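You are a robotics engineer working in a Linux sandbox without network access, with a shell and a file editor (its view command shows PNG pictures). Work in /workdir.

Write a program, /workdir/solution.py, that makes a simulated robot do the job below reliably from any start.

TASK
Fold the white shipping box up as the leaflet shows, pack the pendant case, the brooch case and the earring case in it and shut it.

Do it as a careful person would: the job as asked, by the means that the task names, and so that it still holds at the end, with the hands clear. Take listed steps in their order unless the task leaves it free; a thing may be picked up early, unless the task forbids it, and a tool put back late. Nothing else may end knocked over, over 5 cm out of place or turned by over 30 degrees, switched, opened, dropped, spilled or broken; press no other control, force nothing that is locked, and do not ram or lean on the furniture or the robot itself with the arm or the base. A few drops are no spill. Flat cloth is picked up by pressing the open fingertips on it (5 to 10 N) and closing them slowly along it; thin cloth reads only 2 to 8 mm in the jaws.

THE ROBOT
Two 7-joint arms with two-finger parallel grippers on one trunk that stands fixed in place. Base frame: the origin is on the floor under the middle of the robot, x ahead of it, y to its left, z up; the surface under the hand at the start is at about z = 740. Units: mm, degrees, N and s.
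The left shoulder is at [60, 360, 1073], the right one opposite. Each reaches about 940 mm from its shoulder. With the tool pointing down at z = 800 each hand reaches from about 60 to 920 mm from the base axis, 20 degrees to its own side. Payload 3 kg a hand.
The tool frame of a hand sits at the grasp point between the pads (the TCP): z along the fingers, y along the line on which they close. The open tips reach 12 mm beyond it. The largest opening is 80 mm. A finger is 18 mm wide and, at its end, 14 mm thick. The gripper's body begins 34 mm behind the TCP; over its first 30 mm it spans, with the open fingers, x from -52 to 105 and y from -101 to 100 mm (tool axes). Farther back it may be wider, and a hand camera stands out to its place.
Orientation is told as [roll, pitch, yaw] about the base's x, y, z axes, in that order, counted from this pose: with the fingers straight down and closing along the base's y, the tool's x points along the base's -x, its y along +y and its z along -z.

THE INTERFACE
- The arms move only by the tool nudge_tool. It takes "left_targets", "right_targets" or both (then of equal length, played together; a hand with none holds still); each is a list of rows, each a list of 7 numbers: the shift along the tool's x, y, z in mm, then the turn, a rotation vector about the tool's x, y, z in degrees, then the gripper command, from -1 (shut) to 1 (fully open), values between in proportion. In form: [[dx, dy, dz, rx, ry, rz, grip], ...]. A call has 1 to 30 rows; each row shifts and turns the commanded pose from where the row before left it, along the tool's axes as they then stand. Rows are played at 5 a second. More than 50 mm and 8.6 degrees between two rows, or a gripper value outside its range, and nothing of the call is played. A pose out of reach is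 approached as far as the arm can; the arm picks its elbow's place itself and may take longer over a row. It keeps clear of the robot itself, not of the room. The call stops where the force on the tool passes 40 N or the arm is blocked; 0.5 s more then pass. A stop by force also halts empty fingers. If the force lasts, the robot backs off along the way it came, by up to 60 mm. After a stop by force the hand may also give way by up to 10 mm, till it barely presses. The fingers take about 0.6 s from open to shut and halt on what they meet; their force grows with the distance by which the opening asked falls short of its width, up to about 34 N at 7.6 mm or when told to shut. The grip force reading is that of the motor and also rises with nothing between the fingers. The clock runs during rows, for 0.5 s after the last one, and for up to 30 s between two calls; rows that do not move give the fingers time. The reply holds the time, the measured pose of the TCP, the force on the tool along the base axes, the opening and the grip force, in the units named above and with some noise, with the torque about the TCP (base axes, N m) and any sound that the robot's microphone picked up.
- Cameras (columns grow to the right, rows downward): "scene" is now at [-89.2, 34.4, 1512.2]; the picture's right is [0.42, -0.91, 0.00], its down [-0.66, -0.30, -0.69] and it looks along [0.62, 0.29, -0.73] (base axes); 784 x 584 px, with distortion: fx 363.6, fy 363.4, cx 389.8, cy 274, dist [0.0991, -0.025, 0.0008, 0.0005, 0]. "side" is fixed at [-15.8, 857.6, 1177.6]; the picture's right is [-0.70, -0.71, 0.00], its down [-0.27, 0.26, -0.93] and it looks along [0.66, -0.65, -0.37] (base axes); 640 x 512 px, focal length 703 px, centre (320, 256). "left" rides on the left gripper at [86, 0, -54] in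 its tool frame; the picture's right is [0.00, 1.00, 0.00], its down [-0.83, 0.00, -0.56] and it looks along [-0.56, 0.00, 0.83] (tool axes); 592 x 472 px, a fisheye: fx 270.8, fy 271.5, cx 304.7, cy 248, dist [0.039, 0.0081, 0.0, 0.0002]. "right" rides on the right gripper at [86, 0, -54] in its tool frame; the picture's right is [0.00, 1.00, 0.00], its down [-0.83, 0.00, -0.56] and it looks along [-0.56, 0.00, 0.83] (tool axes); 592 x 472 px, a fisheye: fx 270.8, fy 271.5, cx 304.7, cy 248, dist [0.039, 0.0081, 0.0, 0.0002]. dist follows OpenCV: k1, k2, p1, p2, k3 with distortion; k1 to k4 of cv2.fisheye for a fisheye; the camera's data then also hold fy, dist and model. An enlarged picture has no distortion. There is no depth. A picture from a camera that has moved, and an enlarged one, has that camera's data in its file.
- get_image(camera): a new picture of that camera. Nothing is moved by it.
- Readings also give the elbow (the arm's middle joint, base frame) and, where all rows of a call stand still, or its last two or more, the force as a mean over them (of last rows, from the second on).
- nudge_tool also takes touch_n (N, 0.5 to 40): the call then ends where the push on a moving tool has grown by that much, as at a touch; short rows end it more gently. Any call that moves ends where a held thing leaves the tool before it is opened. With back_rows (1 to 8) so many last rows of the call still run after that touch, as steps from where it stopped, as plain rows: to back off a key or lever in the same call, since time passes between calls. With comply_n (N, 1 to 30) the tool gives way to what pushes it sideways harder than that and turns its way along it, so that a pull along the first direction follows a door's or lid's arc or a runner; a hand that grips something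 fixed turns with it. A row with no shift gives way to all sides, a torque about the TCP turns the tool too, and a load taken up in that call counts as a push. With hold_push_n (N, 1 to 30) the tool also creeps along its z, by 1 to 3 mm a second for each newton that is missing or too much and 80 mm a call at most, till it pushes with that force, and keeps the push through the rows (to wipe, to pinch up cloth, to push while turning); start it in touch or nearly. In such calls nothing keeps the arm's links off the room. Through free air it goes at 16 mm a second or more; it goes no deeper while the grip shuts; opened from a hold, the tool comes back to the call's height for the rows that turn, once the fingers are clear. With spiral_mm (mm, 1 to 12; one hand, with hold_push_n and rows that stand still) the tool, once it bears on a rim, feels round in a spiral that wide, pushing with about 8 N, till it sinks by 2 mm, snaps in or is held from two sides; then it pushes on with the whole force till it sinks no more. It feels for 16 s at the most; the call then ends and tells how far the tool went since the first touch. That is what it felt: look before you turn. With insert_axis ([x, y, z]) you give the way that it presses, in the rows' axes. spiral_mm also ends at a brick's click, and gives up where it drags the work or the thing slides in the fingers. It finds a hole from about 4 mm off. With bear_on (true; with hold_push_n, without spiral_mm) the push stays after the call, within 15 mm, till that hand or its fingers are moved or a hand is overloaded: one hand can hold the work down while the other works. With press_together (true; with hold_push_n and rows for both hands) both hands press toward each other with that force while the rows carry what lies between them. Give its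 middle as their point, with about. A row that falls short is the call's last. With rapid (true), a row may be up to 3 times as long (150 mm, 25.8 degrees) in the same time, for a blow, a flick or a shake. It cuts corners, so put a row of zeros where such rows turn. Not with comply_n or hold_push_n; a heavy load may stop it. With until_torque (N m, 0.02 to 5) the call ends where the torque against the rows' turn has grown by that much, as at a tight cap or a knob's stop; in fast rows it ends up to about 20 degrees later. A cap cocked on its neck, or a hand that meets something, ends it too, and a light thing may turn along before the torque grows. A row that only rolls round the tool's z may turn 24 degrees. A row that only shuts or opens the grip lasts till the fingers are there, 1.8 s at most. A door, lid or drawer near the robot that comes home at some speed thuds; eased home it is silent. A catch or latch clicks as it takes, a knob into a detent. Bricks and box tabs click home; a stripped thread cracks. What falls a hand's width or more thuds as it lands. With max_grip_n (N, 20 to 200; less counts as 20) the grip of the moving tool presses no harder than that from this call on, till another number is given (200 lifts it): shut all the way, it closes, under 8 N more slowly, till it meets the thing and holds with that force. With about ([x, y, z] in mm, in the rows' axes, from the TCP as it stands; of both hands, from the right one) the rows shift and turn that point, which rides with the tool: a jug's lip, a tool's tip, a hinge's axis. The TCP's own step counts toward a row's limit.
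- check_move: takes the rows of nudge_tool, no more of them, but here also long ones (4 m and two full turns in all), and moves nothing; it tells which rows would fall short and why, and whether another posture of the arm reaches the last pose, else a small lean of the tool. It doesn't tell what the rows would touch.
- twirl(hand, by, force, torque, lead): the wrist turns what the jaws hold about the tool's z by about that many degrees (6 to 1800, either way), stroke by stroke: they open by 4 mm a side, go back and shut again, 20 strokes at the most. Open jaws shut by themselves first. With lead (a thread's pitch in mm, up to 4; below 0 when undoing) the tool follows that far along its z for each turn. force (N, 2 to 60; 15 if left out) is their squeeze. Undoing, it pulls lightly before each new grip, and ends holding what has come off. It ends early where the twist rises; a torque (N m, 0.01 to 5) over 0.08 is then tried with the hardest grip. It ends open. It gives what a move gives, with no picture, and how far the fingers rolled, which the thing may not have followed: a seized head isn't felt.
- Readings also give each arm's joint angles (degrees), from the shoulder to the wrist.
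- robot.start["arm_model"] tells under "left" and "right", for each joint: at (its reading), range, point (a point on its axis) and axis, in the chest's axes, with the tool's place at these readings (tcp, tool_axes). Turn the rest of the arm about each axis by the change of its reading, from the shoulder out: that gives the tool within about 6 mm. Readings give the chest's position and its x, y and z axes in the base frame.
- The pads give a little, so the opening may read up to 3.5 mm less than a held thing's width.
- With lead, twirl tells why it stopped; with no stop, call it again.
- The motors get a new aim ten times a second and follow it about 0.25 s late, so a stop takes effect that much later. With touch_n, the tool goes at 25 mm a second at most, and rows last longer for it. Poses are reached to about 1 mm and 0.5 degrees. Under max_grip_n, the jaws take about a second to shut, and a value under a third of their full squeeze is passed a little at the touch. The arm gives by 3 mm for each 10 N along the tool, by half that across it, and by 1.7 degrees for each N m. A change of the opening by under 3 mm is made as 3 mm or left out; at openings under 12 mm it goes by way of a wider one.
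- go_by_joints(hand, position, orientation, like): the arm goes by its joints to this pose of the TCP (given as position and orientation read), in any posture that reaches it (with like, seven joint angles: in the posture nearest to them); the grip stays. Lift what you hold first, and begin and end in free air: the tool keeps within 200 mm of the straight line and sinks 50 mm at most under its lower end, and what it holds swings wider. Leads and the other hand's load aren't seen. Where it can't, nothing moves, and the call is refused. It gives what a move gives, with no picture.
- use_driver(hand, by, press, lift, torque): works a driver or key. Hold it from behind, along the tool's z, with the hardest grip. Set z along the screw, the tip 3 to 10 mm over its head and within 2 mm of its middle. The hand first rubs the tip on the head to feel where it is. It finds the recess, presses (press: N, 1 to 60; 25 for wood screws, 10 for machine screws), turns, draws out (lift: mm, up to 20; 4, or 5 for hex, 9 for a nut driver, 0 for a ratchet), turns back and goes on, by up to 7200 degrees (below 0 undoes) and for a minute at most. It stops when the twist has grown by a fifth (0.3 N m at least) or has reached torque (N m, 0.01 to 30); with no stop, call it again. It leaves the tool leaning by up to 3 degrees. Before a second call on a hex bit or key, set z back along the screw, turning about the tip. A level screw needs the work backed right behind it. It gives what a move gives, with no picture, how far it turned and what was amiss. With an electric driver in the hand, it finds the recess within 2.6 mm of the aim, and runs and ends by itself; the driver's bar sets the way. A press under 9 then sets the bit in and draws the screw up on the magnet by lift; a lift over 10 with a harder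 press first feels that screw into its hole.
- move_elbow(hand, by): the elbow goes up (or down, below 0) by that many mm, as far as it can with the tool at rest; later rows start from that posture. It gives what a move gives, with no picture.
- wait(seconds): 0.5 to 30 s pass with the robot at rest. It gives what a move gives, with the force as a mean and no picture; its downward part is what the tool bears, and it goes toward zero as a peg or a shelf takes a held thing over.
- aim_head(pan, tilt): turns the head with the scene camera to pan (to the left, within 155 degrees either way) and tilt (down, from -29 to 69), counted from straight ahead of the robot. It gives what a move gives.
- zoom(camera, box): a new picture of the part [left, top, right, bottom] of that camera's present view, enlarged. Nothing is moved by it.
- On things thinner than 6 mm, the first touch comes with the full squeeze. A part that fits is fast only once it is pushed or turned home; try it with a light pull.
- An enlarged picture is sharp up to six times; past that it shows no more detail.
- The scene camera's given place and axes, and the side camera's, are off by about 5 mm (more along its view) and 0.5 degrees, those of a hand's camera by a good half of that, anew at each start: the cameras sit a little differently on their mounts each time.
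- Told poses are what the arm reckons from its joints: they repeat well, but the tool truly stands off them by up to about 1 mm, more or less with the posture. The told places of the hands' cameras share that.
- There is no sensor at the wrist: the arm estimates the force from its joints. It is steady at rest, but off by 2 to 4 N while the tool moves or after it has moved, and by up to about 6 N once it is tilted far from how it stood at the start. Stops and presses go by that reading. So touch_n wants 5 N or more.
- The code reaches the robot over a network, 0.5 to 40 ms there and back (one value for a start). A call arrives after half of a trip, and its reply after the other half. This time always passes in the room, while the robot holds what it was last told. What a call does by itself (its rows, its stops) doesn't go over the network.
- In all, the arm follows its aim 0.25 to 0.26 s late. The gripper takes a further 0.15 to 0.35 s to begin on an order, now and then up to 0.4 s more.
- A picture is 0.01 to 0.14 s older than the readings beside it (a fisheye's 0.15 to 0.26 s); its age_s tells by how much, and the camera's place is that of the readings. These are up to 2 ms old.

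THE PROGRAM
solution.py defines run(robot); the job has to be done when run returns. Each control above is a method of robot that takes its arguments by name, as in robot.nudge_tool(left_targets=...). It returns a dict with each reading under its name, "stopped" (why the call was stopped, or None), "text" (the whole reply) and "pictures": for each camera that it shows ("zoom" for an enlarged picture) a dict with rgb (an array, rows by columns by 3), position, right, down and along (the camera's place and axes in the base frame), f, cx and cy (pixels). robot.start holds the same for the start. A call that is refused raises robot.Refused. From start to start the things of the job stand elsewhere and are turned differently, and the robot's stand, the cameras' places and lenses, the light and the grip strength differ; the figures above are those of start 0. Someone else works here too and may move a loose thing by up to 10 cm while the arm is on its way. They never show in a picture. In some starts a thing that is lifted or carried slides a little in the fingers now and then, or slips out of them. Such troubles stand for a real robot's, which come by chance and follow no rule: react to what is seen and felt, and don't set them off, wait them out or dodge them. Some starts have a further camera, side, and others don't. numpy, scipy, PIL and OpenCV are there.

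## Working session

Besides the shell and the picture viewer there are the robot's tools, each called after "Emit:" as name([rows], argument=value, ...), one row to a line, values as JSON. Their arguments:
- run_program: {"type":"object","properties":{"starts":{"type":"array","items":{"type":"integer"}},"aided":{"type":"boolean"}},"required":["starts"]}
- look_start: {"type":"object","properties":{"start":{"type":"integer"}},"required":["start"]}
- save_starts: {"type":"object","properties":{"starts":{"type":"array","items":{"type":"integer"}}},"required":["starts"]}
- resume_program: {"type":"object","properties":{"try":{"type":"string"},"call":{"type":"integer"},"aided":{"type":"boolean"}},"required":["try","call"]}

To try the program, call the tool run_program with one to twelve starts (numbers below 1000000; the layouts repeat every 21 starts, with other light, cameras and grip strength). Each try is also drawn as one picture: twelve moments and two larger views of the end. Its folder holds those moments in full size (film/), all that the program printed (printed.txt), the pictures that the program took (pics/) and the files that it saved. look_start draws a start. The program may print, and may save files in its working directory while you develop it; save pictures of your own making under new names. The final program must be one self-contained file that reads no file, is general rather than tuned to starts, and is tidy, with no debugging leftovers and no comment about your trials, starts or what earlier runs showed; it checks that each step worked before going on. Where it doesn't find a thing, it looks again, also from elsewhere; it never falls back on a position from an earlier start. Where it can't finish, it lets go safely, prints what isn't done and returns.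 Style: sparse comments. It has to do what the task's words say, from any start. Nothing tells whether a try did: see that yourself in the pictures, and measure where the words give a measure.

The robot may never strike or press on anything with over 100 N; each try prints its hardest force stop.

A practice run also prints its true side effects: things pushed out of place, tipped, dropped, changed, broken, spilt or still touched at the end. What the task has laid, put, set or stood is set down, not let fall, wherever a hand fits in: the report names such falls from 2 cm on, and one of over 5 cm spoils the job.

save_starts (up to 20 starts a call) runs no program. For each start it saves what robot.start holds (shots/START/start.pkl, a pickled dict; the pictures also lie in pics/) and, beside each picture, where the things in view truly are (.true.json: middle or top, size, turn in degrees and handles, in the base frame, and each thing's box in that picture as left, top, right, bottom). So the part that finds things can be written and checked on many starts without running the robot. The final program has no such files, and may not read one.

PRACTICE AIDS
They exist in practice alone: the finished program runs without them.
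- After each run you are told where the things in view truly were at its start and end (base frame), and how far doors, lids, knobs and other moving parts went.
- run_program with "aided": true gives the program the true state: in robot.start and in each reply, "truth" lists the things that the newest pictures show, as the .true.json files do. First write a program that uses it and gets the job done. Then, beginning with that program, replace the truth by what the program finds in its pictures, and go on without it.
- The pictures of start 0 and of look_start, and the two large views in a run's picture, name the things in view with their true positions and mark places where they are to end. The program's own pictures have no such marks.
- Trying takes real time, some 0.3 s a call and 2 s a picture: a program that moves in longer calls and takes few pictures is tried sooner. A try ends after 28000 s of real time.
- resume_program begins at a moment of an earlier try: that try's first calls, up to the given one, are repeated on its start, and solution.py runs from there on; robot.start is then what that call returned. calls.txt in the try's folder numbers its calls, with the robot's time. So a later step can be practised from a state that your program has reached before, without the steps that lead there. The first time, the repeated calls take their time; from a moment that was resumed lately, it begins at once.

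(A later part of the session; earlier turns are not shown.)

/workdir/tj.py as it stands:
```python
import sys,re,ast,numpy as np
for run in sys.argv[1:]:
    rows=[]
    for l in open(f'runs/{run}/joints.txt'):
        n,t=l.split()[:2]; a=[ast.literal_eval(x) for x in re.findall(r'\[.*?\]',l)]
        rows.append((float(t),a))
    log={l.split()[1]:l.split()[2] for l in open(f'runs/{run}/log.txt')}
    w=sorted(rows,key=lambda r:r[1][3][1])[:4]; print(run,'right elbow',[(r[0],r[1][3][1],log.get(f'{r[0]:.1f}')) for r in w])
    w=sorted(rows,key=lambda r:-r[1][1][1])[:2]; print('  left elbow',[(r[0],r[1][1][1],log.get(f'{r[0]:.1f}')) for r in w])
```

```bash
cd /workdir; sed -n '/== 6/,/== 9/p' runs/078_start24/out.txt | cut -c1-130; awk '$2>476 && $2<545' runs/078_start24/log.txt | sed -E 's/ r\[[^]]*\](F\[[^]]*\])w[0-9.]*g[0-9]*/ r\1/' | grep -v "wait\|over:\|rise:" | cut -c1-150; echo; awk '$2>60 && $2<74' runs/078_start39/log.txt | cut -c1-150
```

```text
== 6 locking the front wall t=400.5
  408 o61 [505.7  41.1   0.3] e[0.7 0.1 0.3] 336/533 s0.79/336
  413 o63 [505.9  42.3   0.2] e[-0.1  1.3  0.2] 145/267 s0.76/99H
  449 o65 [505.7  41.9   0.5] e[-0.3 -0.1  0.5] 325/559 s0.76/339
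  454 o67 [505.6  41.6   0.6] e[-0.4 -0.4  0.6] 214/354 s0.77/152H
== 7 raising the back wall t=480.9
  490 o69 [506.1  40.9   0.8] e[ 0.1 -0.1 -0.2] 483/704 s0.94/420 ri=84/77
  507 o71 [500.5 115.5   0. ] e[-0.5 -0.5  0. ] 513/766 s0.90/484
  517 o73 [500.9 115.5  -0. ] e[-0.1 -0.5 -0. ] 355/585 s0.79/312
  522 o75 [500.8 115.4  -0.1] e[-0.2  0.4 -0.1] 201/361 s0.82/144H in=109/102
  549 o77 [501.2 117.6  -0.1] e[ 0.2  1.6 -0.1] 127/354 s0.36/228 in=109/64
  554 o79 [500.2 115.7  -0.1] e[-0.8  0.7 -0.1] 190/199 s0.98/193H
  579 o81 [500.9 115.9  -0.3] e[-1.1  0.9 -0.3] 177/188 s0.97/184H fl=36/36
  592 o83 [501.  115.6  -0.1] e[ 0.  -0.4 -0.1] 319/506 s0.86/335 fr=89/52 ri=79/53
  616 o85 [502.2 116.7  -0.4] e[ 0.2  0.7 -0.4] 401/606 s0.90/299H ri=70/55 ba=38 li=0
== 8 folding the wings and the flap t=616.3
  630 o87 [502.5 116.8  -0.5] e[ 0.5  0.8 -0.5] 405/634 s0.92/334 ri=65/54 in=112/65 ba=9 li=-2/-2
  637 o89 [500.7 116.4  -0.1] e[-1.3  0.4 -0.1] 246/330 s0.88/242
  642 o91 [500.6 116.3  -0.2] e[-1.4  1.3 -0.2] 205/211 s0.99/210H ba=0/9
  681 o93 [501.8 116.    0.1] e[-1.2  1.   0.1] 181/226 s0.95/191H nw=92/92
  720 o95 [502.5 115.3  -0.1] e[-0.5  0.3 -0.1] 163/204 s0.82/172H fw=95/96
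  742 o97 [503.9 115.6  -0.4] e[ 0.9  0.6 -0.4] 147/203 s0.78/169H fl=64/64
  750 o99 [502.4 117.   -0.3] e[-0.6  0.  -0.3] 224/425 s0.75/254 ba=11
== 9 standing the back wall up t=750.3
276 477.8 lock_front:8 L[0.7 67.4 26.6]F[-1 3 7]w10.4g43 rF[-3 -0 22] heard: click, click
277 479.1 lock_front:4 L[0.8 68 24.7]F[2 -1 3]w9.3g43 rF[-3 -1 22] 
278 480.9 grip:4 L[0.3 69 24.9]F[1 -0 3]w30.2g0 rF[-3 -1 22] 
286 492.7 grip_front:7 L[0.4 68.3 90.9]F[-2 1 -1]w33.2g0 rF[-1 0 -0] 
287 494.4 grip_front:6 L[-0.4 68.8 42.2]F[-1 -1 1]w33.2g0 rF[-1 0 -0] 
288 496.1 grip:4 L[-0.4 68.9 42.2]F[-0 -1 1]w9.3g43 rF[-1 -0 -0] 
289 499.1 draw_tray:12 L[-0.2 68.7 43 ]F[0 2 -0]w9.3g43 rF[-1 -0 -0] 
290 500.8 grip:4 L[-0.2 68.7 43 ]F[0 2 -0]w34.4g0 rF[-1 0 -0] 
294 505.8 tuck_elbow:move_elbow l[-10 168.9 240.3]F[-1 -2 -3]w34.4g0 rF[-0 0 0] left hand out of reach, approached as far as the arm can: row 1
298 508.3 tuck_elbow:move_elbow l[-10.4 168.4 240.4]F[-1 -2 -3]w34.4g0 rF[-0 0 0] left hand out of reach, approached as far as the arm can: row 1
301 515.8 tuck_elbow:move_elbow l[0.1 69.2 150.3]F[-2 -1 1]w34.4g0 rF[-2 0 0] right hand out of reach, approached as far as the arm can: row 1
305 518.6 bear_down:5 l[-0.4 69.2 150.3]F[-2 -1 1]w34.4g0 R[0.2 -94.7 23 ]F[-1 -1 1]w79.6g0 
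306 520.7 bear_down:8 l[-0.8 69.2 150.6]F[-2 -1 1]w34.4g0 R[0.6 -94.5 17.4]F[-8 -3 25]w79.6g0 
310 523.9 grip_front:3 L[0.1 68.6 90.2]F[-1 1 1]w34.4g0 rF[-7 -3 24] 
311 525.9 grip_front:6 L[-0.3 68.6 41.9]F[2 -1 -1]w34.4g0 rF[-7 -3 24] 
312 527.9 grip:4 L[-0.7 68.6 42.2]F[2 0 -1]w9.3g43 rF[-7 -3 24] 
313 532.4 start_back:20 L[-0 47.3 87.6]F[-0 5 -3]w12.5g43 rF[-7 -3 24] 
315 537.7 start_back:11 L[0.2 67.9 44.7]F[-0 -0 1]w9.3g43 rF[-6 -3 24] 
316 539.4 grip:4 L[-0.2 67.5 44.2]F[-1 -1 2]w34.4g0 rF[-6 -3 24] 

50 61.8 over:4 l[12.8 25.1 16.6]F[-6 3 24]w79.9g0 R[-165.3 -25.9 130.7]F[1 -1 -0]w0.0g22 
51 63.3 start_flap:5 l[12.8 25.1 16.6]F[-6 3 24]w79.9g0 R[-164.2 -25.2 18.7]F[0 0 0]w0.0g21 
52 64.8 start_flap:5 l[12.9 25.1 16.6]F[-6 3 24]w79.9g0 R[-164 -24.3 13.4]F[0 -1 1]w0.0g22 
53 66.3 start_flap:5 l[12.9 25.1 16.6]F[-6 3 24]w79.9g0 R[-157.9 -24.5 12.7]F[-1 0 0]w0.0g22 
54 67.4 start_flap:3 l[12.9 25.1 16.6]F[-6 3 24]w79.9g0 R[-156.7 -24.7 12.9]F[-3 1 0]w0.0g22 
55 68.6 start_flap:3 l[12.9 25.1 16.6]F[-5 3 24]w79.9g0 R[-156.4 -24.7 12.9]F[-7 -0 4]w0.0g22 
56 70.4 start_flap:15 l[14.2 26.5 17.2]F[-0 3 2]w79.9g0 R[-153.1 -25.5 24.7]F[-0 -1 -0]w0.0g22 stopped in row 7 (left hand): the force on the tool pas
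57 71.8 _take_stop:4 L[14.3 26.2 16.7]F[-3 6 27]w79.9g0 r[-153.5 -25.4 24.5]F[-0 -0 -1]w0.0g22 
```

```bash
cd /workdir; cat > ts.py <<'E'
import re,sys,glob
rows=[]
for f in sorted(glob.glob(f'runs/{sys.argv[1]}*/out.txt')):
    step=''
    for l in open(f):
        if l.startswith('=='): step=l.split()[1]
        m=re.search(r'o(\d+) .*? e(\[.*?\]|None) (\d+)/(\d+) s([\d.]+)/(\d+)(H?)(.*)',l)
        if m: rows.append((float(m[5]),int(m[3])/int(m[4]),m[7],f[5:17],step,m[1],m[2],m[6],m[8]))
for H in ('','H'):
    print('held' if H else 'free',len([r for r in rows if r[2]==H]))
    for r in sorted(r for r in rows if r[2]==H)[:9]: print(f'  {r[0]:.2f} {r[1]:.2f}',*r[3:])
print('largest errors')
def e(r): return max(abs(float(x)) for x in r[6][1:-1].split()) if r[6]!='None' else 0
for r in sorted(rows,key=e)[::-1][:7]: print(f'  {r[0]:.2f} {r[1]:.2f}',*r[2:])
E
python3 ts.py 078; cat runs/078*/out.txt | grep " c[0-9]" | sed -E 's/.* (pe|br|ea) .* e\[/\1 [/' | tr '\n' ';' | sed 's/ tilt0//g; s/  */ /g' | cut -c1-1500; echo; sed -n '/== 6/,$p' runs/078_start26/out.txt | sed -n '6,14p' | cut -c1-130
```

```text
free 147
  0.36 0.36 078_start24/ 7 77 [ 0.2  1.6 -0.1] 228  in=109/64
  0.40 0.36 078_start23/ 7 75 [ 0.5  0.5 -0.1] 225 
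  0.46 0.38 078_start39/ 7 83 [ 1.4  0.3 -0.1] 237  ri=80/86 in=108/93
  0.47 0.43 078_start29/ 7 75 [ 0.1  0.3 -0.1] 244  ri=80/92 in=106/87
  0.59 0.50 078_start23/ 14 128 [ 0.5 -1.4  0.1] 307 
  0.65 0.57 078_start39/ 14 136 [0.1 0.5 0.1] 317 
  0.67 0.57 078_start29/ 14 128 [ 0.1 -2.  -0.5] 318 
  0.68 0.45 078_start23/ 7 71 [-0.4 -0.9  0.1] 249 
  0.68 0.51 078_start23/ 9 101 [ 0.2 -1.4  0. ] 392  ba=45/44 li=-0/0 nfe=84/90
held 151
  0.65 0.38 078_start23/ 7 73 [-0.4 -1.5  0. ] 77  ri=64/79
  0.71 0.71 078_start26/ 3 35 [1.8 0.9 0.5] 214  nbe=-9/-8
  0.72 0.71 078_start26/ 2 33 [1.7 0.9 0.5] 214  ns=86/86 nfe=-7/-8 nbe=-9/-8
  0.73 0.62 078_start23/ 8 95 [ 0.9  0.5 -0.2] 183  fl=64/63
  0.74 0.67 078_start29/ 5 57 [-0.5  0.3 -0.2] 132  fr=54/52
  0.75 0.62 078_start23/ 6 65 [-1.2  0.1 -0.5] 151 
  0.76 0.54 078_start24/ 6 63 [-0.1  1.3  0.2] 99 
  0.77 0.60 078_start24/ 6 67 [-0.4 -0.4  0.6] 152 
  0.77 0.72 078_start29/ 5 53 [-0.9 -0.9 -0.5] 142 
largest errors
  0.97 0.97  078_start24/ 0 7 [-4.4 -2.3 -0.5] 569 
  0.97 0.97  078_start24/ 0 5 [-4.1 -2.6 -0.4] 584 
  0.97 0.97  078_start24/ 0 3 [-4.  -2.7 -0. ] 571 
  0.97 0.97  078_start32/ 0 5 [0.7 2.8 0. ] 593 
  0.97 0.97  078_start32/ 0 3 [0.1 2.8 0.1] 571 
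  0.78 0.67 H 078_start39/ 8 103 [-0.7  2.7  0. ] 188  fl=62/64
  0.81 0.62  078_start29/ 9 101 [ 0.  -2.3 -0.4] 392  in=110/87 ba=47/44 li=-1/0
pe [ 0.6 -0.7 -2.2 -0.2];pe [ 0.7 -0.2 -1.6 -0.3];pe [ 0.1 -0.7 -1. -0.3];pe [ 1.4 -0.2 -1.7 0.7];pe [ 2.9 -0.9 -4.5 -0.1];br [ 2.3 0.5 -5.7 -0.1];br [ 1.5 0.3 -2.6 0.1];br [ 1.6 0.2 -2.2 -0.1];br [ 0.8 -0.4 -1.8 -0.5];br [ 2.1 -0.7 -4.5 -0.5];ea [ 1.5 -0. -5.1 0. ];ea [ 1.1 -0.1 -2.8 0.2];ea [ 1.3 -0.1 -2.4 0.2];ea [ 1.3 -0.4 -1. 0.8];ea [ 2. -0.5 -3.5 0.5];pe [-0.1 0.2 2.1 0.1];br [ 0.5 -0.8 -1.6 -1. ];ea [ 2.6 -0.6 -2.9 0.2];pe [-0.3 0.3 -0.4 0.5];pe [-0.2 0.3 -0.3 0.7];pe [-0.3 0.2 -0.2 0.5];pe [ 1.8 -0.4 -0.7 -0.1];pe [ 1.8 0.1 -3.7 -0.1];pe [3.5 0.9 0. 0.6];pe [ 2.3 0. -5.7 -0.3];pe [ 7.7 -0.3 -2.8 0.3];pe [ 0.8 0.1 -2.7 -0.1];pe [ 1. -0.1 -2. -0. ];pe [ 2.1 -0.3 -4. -0.2];pe [ 5.6 0. -0.7 0.7];pe [ 1.3 0.4 -3.2 -0.2];pe [ 1.2 -0.3 -2.6 0.4];pe [ 1.5 -2. -5. 0.1];pe [-0. -1. -0.8 0.3];pe [ 0.2 -0.9 -0.4 0.2];pe [ 3.4 0.7 -3.1 1.2];pe [-0. -0.6 -1.1 -0. ];br [ 1.8 -1.5 -6.2 0.2];br [ 1.9 -1.3 -3.3 0.3];br [ 0.7 -0.7 -1.2 0.4];br [ 2.3 -0.5 -1.8 1.8];br [ 3.1 -0.9 -4.8 0.2];ea [ 1.6 -1.1 -5. 0.1];ea [ 1.7 -0.8 -3. 0.3];ea [ 1.9 -0.9 -2.3 0.3];ea [-0.1 -0.1 -0.8 0.8];ea [ 0.7 -0. -1.1 0.2];pe [-0.5 -0.7 2.4 -0.2];br [ 1.2 -0.7 -1.8 -0.1];ea [ 1.2 -0.2 -1.7 0.1];pe [ 1. 1.7 -3.2 -0.1];pe [-0.5 1.4 -0.7 -0.3];pe [ 0.4 1.6 -1.2 -0.1];pe [ 2. 1.7 -2.5 0.3];pe [ 0.1 1. -1. -0.3];br [ 1.8 3. -6.2 0.1];br [ 1.1 2.7 -3.1 -0. ];br [ 1. 2.6 -2.1 -0.1];br [ 1.4 1.1 -1. -0.7];br [ 3.3 1.4 -4.4 0.3];ea [ 1. 2.7 -4.9 0.1];ea [ 0.6 2.4 -2.8 0. ];ea [ 0.9 2.9 -2.7 0.1];ea [ 1.7 1.7 -1.4 -

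  486 o69 [504.   37.9   0.3] e[-1.  -0.1  0.3] 439/652 s0.84/394 fr=58/52 ri=89/55 in=16/62 nfe=80/85
  494 o71 [504.5  38.1   0.5] e[-0.5  0.1  0.5] 331/521 s0.83/326 fr=64/52 ri=83/55 in=22/62
  499 o73 [505.2  38.2   0.5] e[0.2 0.2 0.5] 228/360 s0.84/159H
  535 o75 [506.3  37.9   0.4] e[ 0.3 -0.1  0.4] 374/554 s0.83/296 ri=76/54 in=32/62
  540 o77 [506.2  37.7   0.4] e[ 0.2 -0.3  0.4] 214/358 s0.81/134H ri=82/54 in=37/62
  563 o79 [505.9  34.   -0. ] e[-1.1 -1.  -0. ] 412/622 s0.83/392 fr=51/52 ri=94/55 in=-2/46 nfe=80/85
  570 o81 [506.5  34.4   0.1] e[-0.5 -0.6  0.1] 282/478 s0.73/285 ri=99/55
  575 o83 [506.7  34.7   0.2] e[-0.3 -0.3  0.2] 141/235 s0.84/95H
  611 o85 [507.8  34.1  -0. ] e[-0.2 -0.9 -0. ] 338/528 s0.79/306
```

```bash
cd /workdir; python3 tj.py 078_start23 078_start24 078_start29 078_start39 | grep right | cut -c1-200; cat runs/078*/log.txt | grep -c "move_elbow"; cat runs/078*/log.txt | grep "move_elbow" | grep -v "out of reach" | wc -l; grep -B1 "move_elbow" runs/078_start24/log.txt | grep -v "^--" | cut -c1-60 | head -0; python3 - <<'E'
import re,ast,glob
for run in sorted(glob.glob('/workdir/runs/078*')):
    J={l.split()[0]:[ast.literal_eval(x) for x in re.findall(r'\[.*?\]',l)] for l in open(run+'/joints.txt')}
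    prev=None; out=[]
    for l in open(run+'/log.txt'):
        n=l.split()[0]
        if 'move_elbow' in l and abs(J[n][3][1]-J[prev][3][1])>3: out.append((l.split()[1],J[prev][3][1:],J[n][3][1:]))
        prev=n
    print(run[-7:],out)
E
```

```text
078_start23 right elbow [(253.2, -415.9, 'over:3'), (935.3, -406.0, 'over:6'), (936.1, -406.0, 'tuck_elbow:move_elbow'), (722.2, -405.0, 'over:13')]
078_start24 right elbow [(269.6, -405.0, 'over:3'), (513.4, -391.9, 'over:12'), (762.9, -376.8, 'swing_back:5'), (238.8, -374.0, 'over:8')]
078_start29 right elbow [(257.2, -420.0, 'over:3'), (939.5, -411.0, 'over:6'), (940.4, -411.0, 'tuck_elbow:move_elbow'), (740.8, -385.9, 'swing_back:5')]
078_start39 right elbow [(306.2, -420.0, 'over:3'), (984.4, -412.0, 'over:6'), (985.2, -411.0, 'tuck_elbow:move_elbow'), (783.3, -381.0, 'swing_back:5')]
65
0
start23 [('254.7', [-415.9, 1334.9], [-333.3, 1361.1]), ('723.3', [-405.0, 1349.1], [-380.9, 1354.1])]
start24 [('270.9', [-405.0, 1345.1], [-355.0, 1359.8]), ('515.8', [-391.9, 1285.9], [-254.0, 1340.1])]Traceback (most recent call last):
  File "<stdin>", line 7, in <module>
KeyError: None
```

```bash
cd /workdir; ls; wc -l src/*; cat mk.sh; cat exp.py
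```

```text
__pycache__
ed.py
exp.py
final.py
mk.sh
old
pics
rs.py
runs
shots
solution.py
src
start0
t1.py
t2.py
t3.py
t4.py
t5.py
t6.py
t7.py
t8.py
t9.py
tj.py
tools.py
ts.py
v
vt.py
zs.sh
   61 src/a_geo.py
  106 src/b_arms.py
  382 src/c_sight.py
  557 src/d_job.py
   95 src/dev.py
  261 src/e_pack.py
 1462 total
cat src/a_geo.py src/b_arms.py src/c_sight.py src/d_job.py src/e_pack.py > final.py
if [ "$1" = final ]; then cp final.py solution.py; else cat final.py src/dev.py exp.py > solution.py; fi
def run(robot):
    j = Dev(robot)
    j.do(0, retry=True)
    j.finish()
```

```bash
cd /workdir; cat src/a_geo.py src/b_arms.py
```

```text
"""Folds the shipping box, packs the three cases and shuts the lid.

Places on the box are (u, v, z) in mm from the middle of its base: v toward the front wall,
u away from the robot. A hand's attitude is a yaw, then a lean about u (positive: hand toward -v).
"""
import re
from collections import namedtuple
from functools import partial

import cv2
import numpy as np
from scipy.optimize import least_squares
from scipy.spatial.transform import Rotation

HANDS = ('left', 'right')
TIP = 12.0          # fingertips beyond the TCP
FINGER = 13.5       # thickness of a fingertip
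STIFFNESS = 2.7     # N for each mm that the arm gives
CARD = 1.5          # half the card's thickness
TABLE = 740.0


class Trouble(Exception):
    """A move or a step went wrong and may be tried again."""


def vec(*a):
    return np.array(a, float)


def sin(deg):
    return np.sin(np.radians(deg))


def cos(deg):
    return np.cos(np.radians(deg))


def unit(a):
    return a / (np.linalg.norm(a, axis=-1, keepdims=True) + 1e-12)


def turn(rotvec):
    return Rotation.from_rotvec(rotvec, degrees=True).as_matrix()


def turn_of(R):
    return Rotation.from_matrix(R).as_rotvec(degrees=True)


def wrap(deg, period=360):
    return (deg + period / 2) % period - period / 2


UP = vec(0, 0, 1)
DOWNWARD = np.diag([-1.0, 1.0, -1.0])


def attitude(yaw, lean=0):
    return turn([lean, 0, 0]) @ turn([0, 0, yaw]) @ DOWNWARD


Pose = namedtuple('Pose', 'p R width', defaults=(None, None))


class Arms:
    """Absolute poses in the base frame on top of the robot's relative rows."""

    def __init__(self, robot):
        self.robot = robot
        self.reply = robot.start
        self.aim = {h: self.pose(h) for h in HANDS}
        self.readings = dict.fromkeys(HANDS, 0)
        self.pressing = {}
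        self.clicks = 0

    def pose(self, hand):
        R = Rotation.from_euler('xyz', self.reply[hand + '_orientation'], degrees=True).as_matrix()
        width = float(np.clip(self.reply[hand + '_grip_width'], 0, 80))
        return Pose(vec(*self.reply[hand + '_position']), R @ DOWNWARD, width)

    def force(self, hand):
        return vec(*self.reply[hand + '_contact_force'])

    def wait(self, seconds):
        self.reply = self.robot.wait(seconds=seconds)

    def tuck_elbow(self, hand):
        outward = self.reply[hand + '_elbow'][1] * (1 if hand == 'left' else -1)
        if outward > 375:
            try:
                self.reply = self.robot.move_elbow(hand=hand, by=120)
            except self.robot.Refused:
                pass

    def _rows(self, paths, step, angle):
        """The rows through each hand's poses, and the pose after each row."""
        rows, poses = {h: [] for h in paths}, {h: [] for h in paths}
        now = {h: self.aim[h] for h in paths}
        for goals in zip(*paths.values()):
            goal = {h: Pose(*(a if b is None else b for a, b in zip(now[h], g))) for h, g in zip(paths, goals)}
            swing = {h: turn_of(now[h].R.T @ goal[h].R) for h in paths}
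            length = max(max(np.linalg.norm(goal[h].p - now[h].p) / step, np.linalg.norm(swing[h]) / angle)
                         for h in paths)
            n = max(1, int(np.ceil(length - 1e-6)))
            for h in paths:
                first = now[h]
                for part in np.arange(1, n + 1) / n:
                    p, R, _ = now[h]
                    shift = np.round(R.T @ (first.p + (goal[h].p - first.p) * part - p), 1)
                    twist = np.round(turn_of(R.T @ first.R @ turn(swing[h] * part)), 1)
                    width = first.width + (goal[h].width - first.width) * part
                    now[h] = Pose(p + R @ shift, R @ turn(twist), width)
                    rows[h].append([float(x) for x in (*shift, *twist, np.clip(width / 40 - 1, -1, 1))])
                    poses[h].append(now[h])
        return rows, poses

    def _trim(self, hand):
        """In free air the reading tells where the aim stands."""
        self.readings[hand] += 1
        gain = max(1 / self.readings[hand], 0.35)
        aim, real = self.aim[hand], self.pose(hand)
        self.aim[hand] = Pose(aim.p + gain * (real.p - aim.p), aim.R @ turn(gain * turn_of(aim.R.T @ real.R)), aim.width)

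    def _take_stop(self):
        """A stop sets both aims to the measured poses, so a holding hand has to press anew."""
        for hand in HANDS:
            self.aim[hand] = self.pose(hand)._replace(width=self.aim[hand].width)
            self.readings[hand] = 0
        for hand, pose in list(self.pressing.items()):
            self.play({hand: [pose]}, step=2.5)
            self.pressing[hand] = pose

    def play(self, paths, step=30, angle=6, settle=0, free=False, carrying=False, resumes=6, **options):
        """Moves through poses (None keeps a value). Tells whether a touch that was asked for ended the move."""
        for hand in paths:
            self.pressing.pop(hand, None)
        rows, poses = self._rows(paths, step, angle)
        for h in paths:
            rows[h] += [[0.0] * 6 + rows[h][-1][6:]] * settle
            poses[h] += poses[h][-1:] * settle
        count = len(rows[h])
        for first in range(0, count, 30):
            self.reply = self.robot.nudge_tool(**{h + '_targets': rows[h][first:first + 30] for h in paths}, **options)
            self.clicks += self.reply['text'].count('click')
            why = self.reply['stopped']
            row = re.search(r'row (\d+)', why or '')
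            last = min(first + (int(row.group(1)) if row else 1 if why else 30), count) - 1
            for h in paths:
                self.aim[h] = poses[h][last]
            if why:
                self._take_stop()
                # card that passes between shut fingers is reported as a lost grip
                if 'left the tool' in why and resumes and not carrying:
                    rest = {h: poses[h][last:] for h in paths}
                    return self.play(rest, min(step * 1.1, 48), min(angle * 1.1, 8.3), 0, free, False, resumes - 1, **options)
                if 'touch_n' in options and 'touch' in why:
                    return True
                raise Trouble(why)
            if 'out of reach' in self.reply['text']:
                self._take_stop()
                raise Trouble('a pose is out of reach')
        if free:
            for hand in paths:
                self._trim(hand)
        return False
```

```bash
cd /workdir; cat src/c_sight.py
```

```text
Panel = namedtuple('Panel', 'parent hinge out outline')


def both_ways(half):
    return half + [(-u, v) for u, v in reversed(half)]


def make_panels():
    """The die cut: each panel's parent, a point of its crease, the way it runs from there, and its outline."""
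    panels = {
        'base': Panel(None, None, None, both_ways([(96.5, -71.5), (96.5, 71.5)])),
        'front': Panel('base', (0, 72), (0, 1), both_ways([(97.4, 72), (97.4, 120)])),
        'rim': Panel('front', (0, 120), (0, 1), both_ways([(94, 120), (94, 126)])),
        'inner': Panel('rim', (0, 126), (0, 1), both_ways([(94, 126), (91, 172.7)])),
        'back': Panel('base', (0, -72), (0, -1), both_ways([(96.5, -72), (96.5, -120)])),
        'lid': Panel('back', (0, -120), (0, -1), both_ways([(92, -120), (92, -253)])),
        'flap': Panel('lid', (0, -253), (0, -1), both_ways([(87.3, -253), (75.3, -292.2)])),
    }
    wing = [(0, 6), (7, 7), (15, 12), (23, 20), (31, 33), (39.9, 49), (39.9, 110.7), (0, 126)]
    for k, side in ((-1, 'near'), (1, 'far')):
        panels[side + ' side'] = Panel('base', (k * 97, 0), (k, 0),
                                       [(k * 97, -70), (k * 144.5, -70), (k * 144.5, 70), (k * 97, 70)])
        panels[side + ' wing'] = Panel('lid', (k * 92, -120), (k, 0), [(k * (92 + d), -120 - s) for d, s in wing])
        for m, end, length in ((1, 'front', 60.5), (-1, 'back', 55.7)):
            ear = [(3, 0), (3, length), (35, length), (45.7, length - 21), (45.7, 0)]
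            panels[f'{side} {end} ear'] = Panel(side + ' side', (k * 97, m * 68), (0, m),
                                                [(k * (97 + a), m * (68 + r)) for a, r in ear])
    return panels


PANELS = make_panels()
NAMES = list(PANELS)


def family(name):
    """A panel with all that hangs on it."""
    return [name] + [n for child, p in PANELS.items() if p.parent == name for n in family(child)]


def make_marks(spacing=5.0):
    """Points on cut edges, creases and slots: panel, panel across the crease or -1, place, outward direction."""
    def off_segment(p, a, b):
        return np.linalg.norm(p - a - np.clip((p - a) @ (b - a) / ((b - a) @ (b - a)), 0, 1) * (b - a))

    marks = []
    for name, panel in PANELS.items():
        corners = np.array(panel.outline, float)
        creases = [np.array(p.outline, float)[[0, -1]] for p in PANELS.values() if p.parent == name]
        for a, b in zip(corners, np.roll(corners, -1, 0)):
            out = unit(vec(b[1] - a[1], a[0] - b[0]))
            out *= np.sign(out @ (a - corners.mean(0)))
            crease = panel.parent and max(abs((c - panel.hinge) @ panel.out) for c in (a, b)) < 0.1
            n = int(np.linalg.norm(b - a) / spacing)
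            for part in (np.arange(n) + 0.5) / max(n, 1):
                p = a + (b - a) * part
                if all(off_segment(p, *c) > 2.6 for c in creases):
                    marks.append((NAMES.index(name), NAMES.index(panel.parent) if crease else -1, *p, CARD, *out, 0))
    for u in (*np.arange(-69, -38, spacing), *np.arange(39, 70, spacing)):
        marks += [(0, -1, u, 63, CARD, 0, 1, 0), (0, -1, u, 67, CARD, 0, -1, 0)]
    marks = np.array(marks)
    return marks[:, 0].astype(int), marks[:, 1].astype(int), marks[:, 2:5], marks[:, 5:]


MARK_PANEL, MARK_ACROSS, MARK_PLACE, MARK_OUT = make_marks()


class Box:
    """Where the box lies, and how far each crease is folded."""

    def __init__(self, x, y, z, yaw, angles=None):
        self.place = vec(x, y, z, yaw)
        self.angles = dict(angles or dict.fromkeys(NAMES[1:], 0.0))

    def but(self, angles=(), shift=0):
        return Box(*(self.place + shift), {**self.angles, **dict(angles)})

    @property
    def axes(self):
        return turn([0, 0, self.place[3]])

    def to_base(self, p):
        return self.place[:3] + self.axes @ np.asarray(p, float)

    def to_box(self, p):
        return self.axes.T @ (p - self.place[:3])

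    def frames(self):
        """Rotations and shifts that take each panel from the flat blank to the base frame."""
        axes = np.array([(p.out[1], -p.out[0], 0) for p in list(PANELS.values())[1:]], float)
        folds = turn(axes * np.array([self.angles[n] for n in NAMES[1:]])[:, None])
        R, t = [self.axes], [self.place[:3]]
        for name, fold in zip(NAMES[1:], folds):
            k, hinge = NAMES.index(PANELS[name].parent), vec(*PANELS[name].hinge, CARD)
            R.append(R[k] @ fold)
            t.append(t[k] + R[k] @ (hinge - fold @ hinge))
        return np.array(R), np.array(t)


def hand_blocks(width, own):
    """Boxes round a hand's parts, in its tool frame."""
    y = width / 2
    blocks = [((-12, s * y - 2 - 16 * (s < 0), -8), (12, s * y + 2 + 16 * (s > 0), 14)) for s in (-1, 1)]
    blocks += [((-14, s * y - 2 - 28 * (s < 0), -36), (14, s * y + 2 + 28 * (s > 0), -4)) for s in (-1, 1)]
    blocks += [((-24, -104, -108), (24, 104, -32))]
    if not own:
        blocks += [((-56, -35, -110), (0, 35, -43)), ((0, -24, -110), (113, 24, -47)), ((-60, -60, -330), (60, 60, -105))]
    return np.array(blocks, float)


class View:
    """A picture with its camera, and the hands that hide parts of it."""

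    def __init__(self, picture, camera='scene', hands=None, mount=np.zeros(6)):
        self.picture, self.camera, self.hands = picture, camera, hands or {}
        self.rgb = np.ascontiguousarray(picture['rgb'])
        self.blue = cv2.GaussianBlur(self.rgb[..., 2].astype(np.float32), (0, 0), 0.7)
        self.set_mount(mount)

    def set_mount(self, mount):
        """Corrects the told pose by a shift and a turn in the camera's own axes."""
        axes = np.array([self.picture[k] for k in ('right', 'down', 'along')], float)
        self.origin = self.picture['position'] + mount[:3] @ axes
        self.axes = turn(mount[3:]) @ axes

    def project(self, points):
        c = self.picture
        x, y, z = np.moveaxis((points - self.origin) @ self.axes.T, -1, 0)
        k = c.get('dist')
        if c.get('model') == 'fisheye':
            r = np.hypot(x, y) + 1e-9
            t = np.arctan2(r, z)
            scale = t * np.polyval([*k[::-1], 1], t * t) / r
            a, b = x * scale, y * scale
        else:
            a, b = x / np.maximum(z, 1), y / np.maximum(z, 1)
            if k is not None:
                r2 = np.minimum(a * a + b * b, 3)
                scale = np.polyval([k[4], k[1], k[0], 1], r2)
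                a, b = (a * scale + 2 * k[2] * a * b + k[3] * (r2 + 2 * a * a),
                        b * scale + 2 * k[3] * a * b + k[2] * (r2 + 2 * b * b))
        return np.stack([a * c['f'] + c['cx'], b * c.get('fy', c['f']) + c['cy']], -1)

    def shows(self, points):
        """Which points are in the picture and not behind a hand."""
        pixels = self.project(points)
        size = self.blue.shape[::-1]
        seen = np.all((pixels > 6) & (pixels < np.subtract(size, 7)), -1)
        seen &= unit(points - self.origin) @ self.axes[2] > cos(61)
        for hand, (p, R, width) in self.hands.items():
            start, rays = (self.origin - p) @ R, (points - self.origin) @ R
            ends = (hand_blocks(width, hand == self.camera)[:, :, None] - start) / (rays + 1e-9)
            enter, leave = ends.min(1).max(-1), ends.max(1).min(-1)
            seen &= ~np.any((enter < leave) & (enter < 1) & (leave > 0), 0)
        return seen

    def sample(self, image, pixels):
        pixels = pixels.astype(np.float32)
        return cv2.remap(image, pixels[..., 0], pixels[..., 1], cv2.INTER_LINEAR, borderMode=cv2.BORDER_REPLICATE)

    def from_above(self, middle, half, z, grain):
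        """The picture as a map of the plane at height z, with the base x and y of its pixels."""
        ticks = np.arange(-half, half, grain)
        xy = np.stack(np.meshgrid(middle[0] + ticks, middle[1] + ticks), -1)
        points = np.dstack([xy, np.full(xy.shape[:2], z)])
        seen = self.shows(points.reshape(-1, 3)).reshape(xy.shape[:2])
        return self.sample(self.rgb, self.project(points)) * seen[..., None].astype(np.uint8), xy


def mark_points(frames, origin, marks):
    """Where marks lie on the outline seen from origin, their way out of it, and which of them make an edge."""
    R, t = frames
    own, across = MARK_PANEL[marks], MARK_ACROSS[marks]
    middle = np.einsum('nij,nj->ni', R[own], MARK_PLACE[marks]) + t[own]
    out, normal = np.einsum('nij,nj->ni', R[own], MARK_OUT[marks]), R[own][:, :, 2]
    ray = unit(origin - middle)
    facing = np.sum(normal * ray, 1, keepdims=True)
    aside = unit(np.cross(np.cross(out, normal), ray))
    aside *= np.sign(np.sum(aside * out, 1, keepdims=True))
    crease = across >= 0
    beyond = np.sum(np.einsum('nij,nj->ni', R[across], MARK_OUT[marks]) * aside, 1)
    edge = np.where(crease, beyond < -0.05, np.abs(facing[:, 0]) > 0.1)
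    return middle + CARD * np.where(crease[:, None], aside, normal * np.sign(facing)), aside, edge


def behind_card(frames, origin, points):
    hidden = np.zeros(len(points), bool)
    for R, t, panel in zip(*frames, PANELS.values()):
        start, rays = (origin - t) @ R, (points - origin) @ R
        part = (CARD - start[2]) / (rays[:, 2] + 1e-9)
        hit = start[:2] + part[:, None] * rays[:, :2]
        corners = np.array(panel.outline, float)
        sides, to_hit = np.roll(corners, -1, 0) - corners, hit[:, None] - corners
        left = sides[:, 0] * to_hit[..., 1] - sides[:, 1] * to_hit[..., 0] > 0
        hidden |= (left.all(1) | ~left.any(1)) & (part > 0) & (part < 0.995)
    return hidden


def visible_marks(view, frames, parts, stark=False):
    """The marks of these panels that the view shows, their pixels and their outward directions in the picture.

    Stark marks are those that stand out against the table.
    """
    marks = np.flatnonzero(np.isin(MARK_PANEL, [NAMES.index(n) for n in parts]))
    points, aside, edge = mark_points(frames, view.origin, marks)
    seen = edge & view.shows(points) & ~behind_card(frames, view.origin, points)
    if stark:
        z = frames[1][0][2] - 1
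        ground = np.c_[cast(points + 3 * aside, view.origin, z), np.full(len(points), z)]
        seen &= (points[:, 2] < view.origin[2] - 10) & view.shows(ground) & ~behind_card(frames, view.origin, ground)
    marks, points, aside = marks[seen], points[seen], aside[seen]
    pixels = view.project(points)
    R = frames[0][MARK_PANEL[marks]]
    along = unit(view.project(points + np.cross(np.einsum('nij,nj->ni', R, MARK_OUT[marks]), R[:, :, 2])) - pixels)
    normals = along[:, ::-1] * [1, -1]
    return marks, pixels, normals * np.sign(np.sum(normals * (view.project(points + aside) - pixels), 1, keepdims=True))


def find_edges(view, pixels, normals, reach):
    """The offset and strength of the nearest clear step from bright to dark along each normal."""
    if not len(pixels):
        return np.zeros(0), np.zeros(0)
    offsets = np.arange(-reach - 1, reach + 1.1, 0.5)
    line = view.sample(view.blue, pixels[:, None] + offsets[:, None] * normals[:, None])
    step = (line[:, :-4] - line[:, 4:]) / (line.max(1, keepdims=True) + 20)
    offsets = offsets[2:-2]
    peak = (step[:, 1:-1] >= step[:, :-2]) & (step[:, 1:-1] > step[:, 2:])
    merit = peak * np.clip(step[:, 1:-1], 0, 0.3) * (1 - 0.5 * (offsets[1:-1] / reach) ** 2)
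    k, rows = merit.argmax(1) + 1, np.arange(len(pixels))
    before, top, after = step[rows, k - 1], step[rows, k], step[rows, k + 1]
    fine = np.clip((after - before) / (2 * np.maximum(2 * top - before - after, 1e-6)), -0.5, 0.5)
    return offsets[k] + fine / 2, np.where(merit.max(1) > 0, np.clip((top - 0.03) / 0.12, 0, 1), 0)


def support(views, box, parts=NAMES, reach=2.0, stark=False):
    """How many of these panels' marks lie on an edge in the views, and how many are in view."""
    frames, found, shown = box.frames(), 0, 0
    for view in views:
        marks, pixels, normals = visible_marks(view, frames, parts, stark)
        offset, strength = find_edges(view, pixels, normals, reach)
        found += np.sum(strength * (1 - 0.5 * (offset / reach) ** 2))
        shown += len(marks)
    return found, shown


def merit(views, box, parts=NAMES, reach=2.5):
    found, shown = support(views, box, parts, reach)
    return found - 0.3 * shown


def search_creases(views, box, creases):
    """Tries all angles of each crease in turn, on the panels that no later one moves."""
    for k, name in enumerate(creases):
        parts = [n for n in family(name) if not any(n in family(later) for later in creases[k + 1:])]
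        guess = box.angles[name]
        angle = max(np.arange(-45 if 'ear' in name else -6, 125, 2.5),
                    key=lambda a: merit(views, box.but({name: a}), parts) - abs(a - guess) / 15)
        box = box.but({name: angle})
    return box


def refine(views, box, creases=(), parts=NAMES, reaches=(8, 5, 3, 2.5), mounts=None, move=True):
    """Fits the box's place, these creases and, if given, the cameras' mounts to the edges in the views."""
    creases, cameras = list(creases), list(mounts or ())
    spread = np.r_[np.multiply((20, 20, 0.01, 5), 1 if move else 1e-3), [4] * len(creases), [4, 4, 4, 0.6, 0.6, 0.6] * len(cameras)]

    def model(x):
        for view in views:
            if view.camera in cameras:
                view.set_mount(x[4 + len(creases):].reshape(-1, 6)[cameras.index(view.camera)])
        return box.but({n: box.angles[n] + a for n, a in zip(creases, x[4:])}, x[:4])

    x = np.zeros(len(spread))
    for reach in reaches:
        frames, matches = model(x).frames(), []
        for view in views:
            marks, pixels, normals = visible_marks(view, frames, parts)
            offset, strength = find_edges(view, pixels, normals, reach)
            matches.append((marks, normals, np.sum(pixels * normals, 1) + offset, strength))

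        def misses(x):
            frames = model(x).frames()
            return np.concatenate([np.sum(view.project(mark_points(frames, view.origin, marks)[0]) * normals, 1) - goal
                                   for view, (marks, normals, goal, _) in zip(views, matches)])

        miss = misses(x)
        slopes = np.stack([(misses(x + d) - miss) / 0.01 for d in 0.01 * np.eye(len(x))], 1)
        strength, change = np.concatenate([m[3] for m in matches]), np.zeros(len(x))
        for _ in range(10):
            weight = strength / (1 + ((miss + slopes @ change) / (reach / 3.5)) ** 2)
            weighted = slopes.T * weight
            change = -np.linalg.solve(weighted @ slopes + np.diag(spread ** -2.0), weighted @ miss + x / spread ** 2)
        x = x + change
    for k, camera in enumerate(cameras):
        mounts[camera] = x[4 + len(creases):].reshape(-1, 6)[k]
    return model(x)


def search_box(view, box, middle, half=420, grain=4):
    """Matches the box's silhouette with the bright parts of the picture, at any place round middle."""
    image, xy = view.from_above(middle, half, box.place[2], grain)
    blue = image[..., 2].astype(np.float32)
    blue[blue == 0] = np.median(blue)
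    size, trials = 2 * 330 // grain, []
    for yaw in range(-60, 61, 4):
        trial = Box(*box.place[:3], yaw, box.angles)
        shape = np.zeros((size, size), np.uint8)
        for R, t, panel in zip(*trial.frames(), PANELS.values()):
            corners = np.c_[panel.outline, np.full(len(panel.outline), CARD)] @ R.T + t
            cv2.fillPoly(shape, [np.int32((cast(corners, view.origin, box.place[2]) - box.place[:2]) / grain + size / 2)], 1)
        border = cv2.dilate(shape, np.ones((11, 11), np.uint8)) - shape
        padded = cv2.copyMakeBorder(blue, *[size // 2] * 4, cv2.BORDER_CONSTANT, value=float(np.median(blue)))
        score = cv2.matchTemplate(padded, np.float32(shape / shape.sum() - border / border.sum()), cv2.TM_CCORR)
        _, best, _, (column, row) = cv2.minMaxLoc(score)
        trials.append((best, *(xy[0, 0] + grain * vec(column, row)), box.place[2], yaw))
    return Box(*max(trials)[1:], box.angles)


def cast(points, origin, z):
    """Where the rays from origin through the points meet the plane at height z."""
    rays = points - origin
    return origin[:2] + rays[..., :2] * (z - origin[2]) / rays[..., 2:]


Case = namedtuple('Case', 'name width channel tint')
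CASES = (Case('pendant case', 54, 2, 0.17), Case('brooch case', 50, 1, 0.17), Case('earring case', 44, 0, 0.3))
CASE_HEIGHT = 20
CASE_LID = 10


def square(x, y, z, yaw, width):
    return vec(x, y, z) + width / 2 * vec((1, 1, 0), (-1, 1, 0), (-1, -1, 0), (1, -1, 0)) @ turn([0, 0, yaw]).T


def outside(points, corners):
    """How far points lie outside the convex hull of corners."""
    hull = corners[cv2.convexHull(np.float32(corners - corners.mean(0)), returnPoints=False)[:, 0]]
    sides, to_point = unit(np.roll(hull, -1, 0) - hull), points[:, None] - hull
    return np.max(to_point[..., 0] * sides[:, 1] - to_point[..., 1] * sides[:, 0], 1)


def case_outline(view, case, near, half):
    """The border of the patch of a case's colour and size that lies nearest to a point, on its level; or None.

    Of all thresholds of the tint, the one is taken that moves the border least.
    """
    grain = max(0.5, half / 250)
    ticks = np.arange(-half, half, grain)
    points = np.stack(np.meshgrid(near[0] + ticks, near[1] + ticks, near[2]), -1)[:, :, 0]
    rgb = cv2.GaussianBlur(view.sample(view.rgb, view.project(points)).astype(np.float32), (0, 0), 1)
    own = rgb[..., case.channel]
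    tint = (own - np.delete(rgb, case.channel, -1).max(-1)) / (own + 15)
    patches = []
    for level in np.arange(-0.15, 0.5, 0.025):
        for contour in cv2.findContours(np.uint8(tint > level), cv2.RETR_LIST, cv2.CHAIN_APPROX_NONE)[0]:
            if len(contour) * grain < 2 * case.width:
                continue
            sides = np.multiply(cv2.minAreaRect(contour)[1], grain / case.width)
            area = cv2.contourArea(contour) * (grain / case.width) ** 2
            if 0.75 < min(sides) and max(sides) < 1.6 and area > 0.7 * np.prod(sides):
                inner = cv2.fillPoly(np.zeros(tint.shape, np.uint8), [contour], 1) > 0
                if np.percentile(tint[inner], 80) > max(case.tint, level) + 0.04:
                    patches.append((area, points[contour[:, 0, 1], contour[:, 0, 0]]))
    if not patches:
        return None
    nearest = min((border.mean(0) for _, border in patches), key=lambda p: np.linalg.norm(p - near))
    areas, borders = zip(*[(a, b) for a, b in patches if np.linalg.norm(b.mean(0) - nearest) < case.width / 2])
    return borders[np.argmin(-np.gradient(areas))] if len(areas) > 1 else borders[0]


def fit_case(sightings, case, z):
    """The middle of a case's top and its yaw, from pairs of a camera's place and the border seen from there."""
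    def misses(x):
        top, rows = square(*x[:4], case.width), [vec((x[2] - z) / 12, x[4] / 2)]
        for origin, border in sightings:
            pixel = np.linalg.norm(origin - border[0]) / 270
            corners = cast(np.r_[top, top - CASE_LID * UP], origin, border[0, 2])
            rows.append(np.tanh(outside(border[:, :2], corners) / pixel / 2 - x[4] / 2) * 8 / len(border) ** 0.5)
        return np.concatenate(rows)

    middle, _, yaw = cv2.minAreaRect(np.float32(sightings[-1][1][:, :2]))
    return least_squares(misses, vec(*middle, z, yaw, 0)).x[:4]
```

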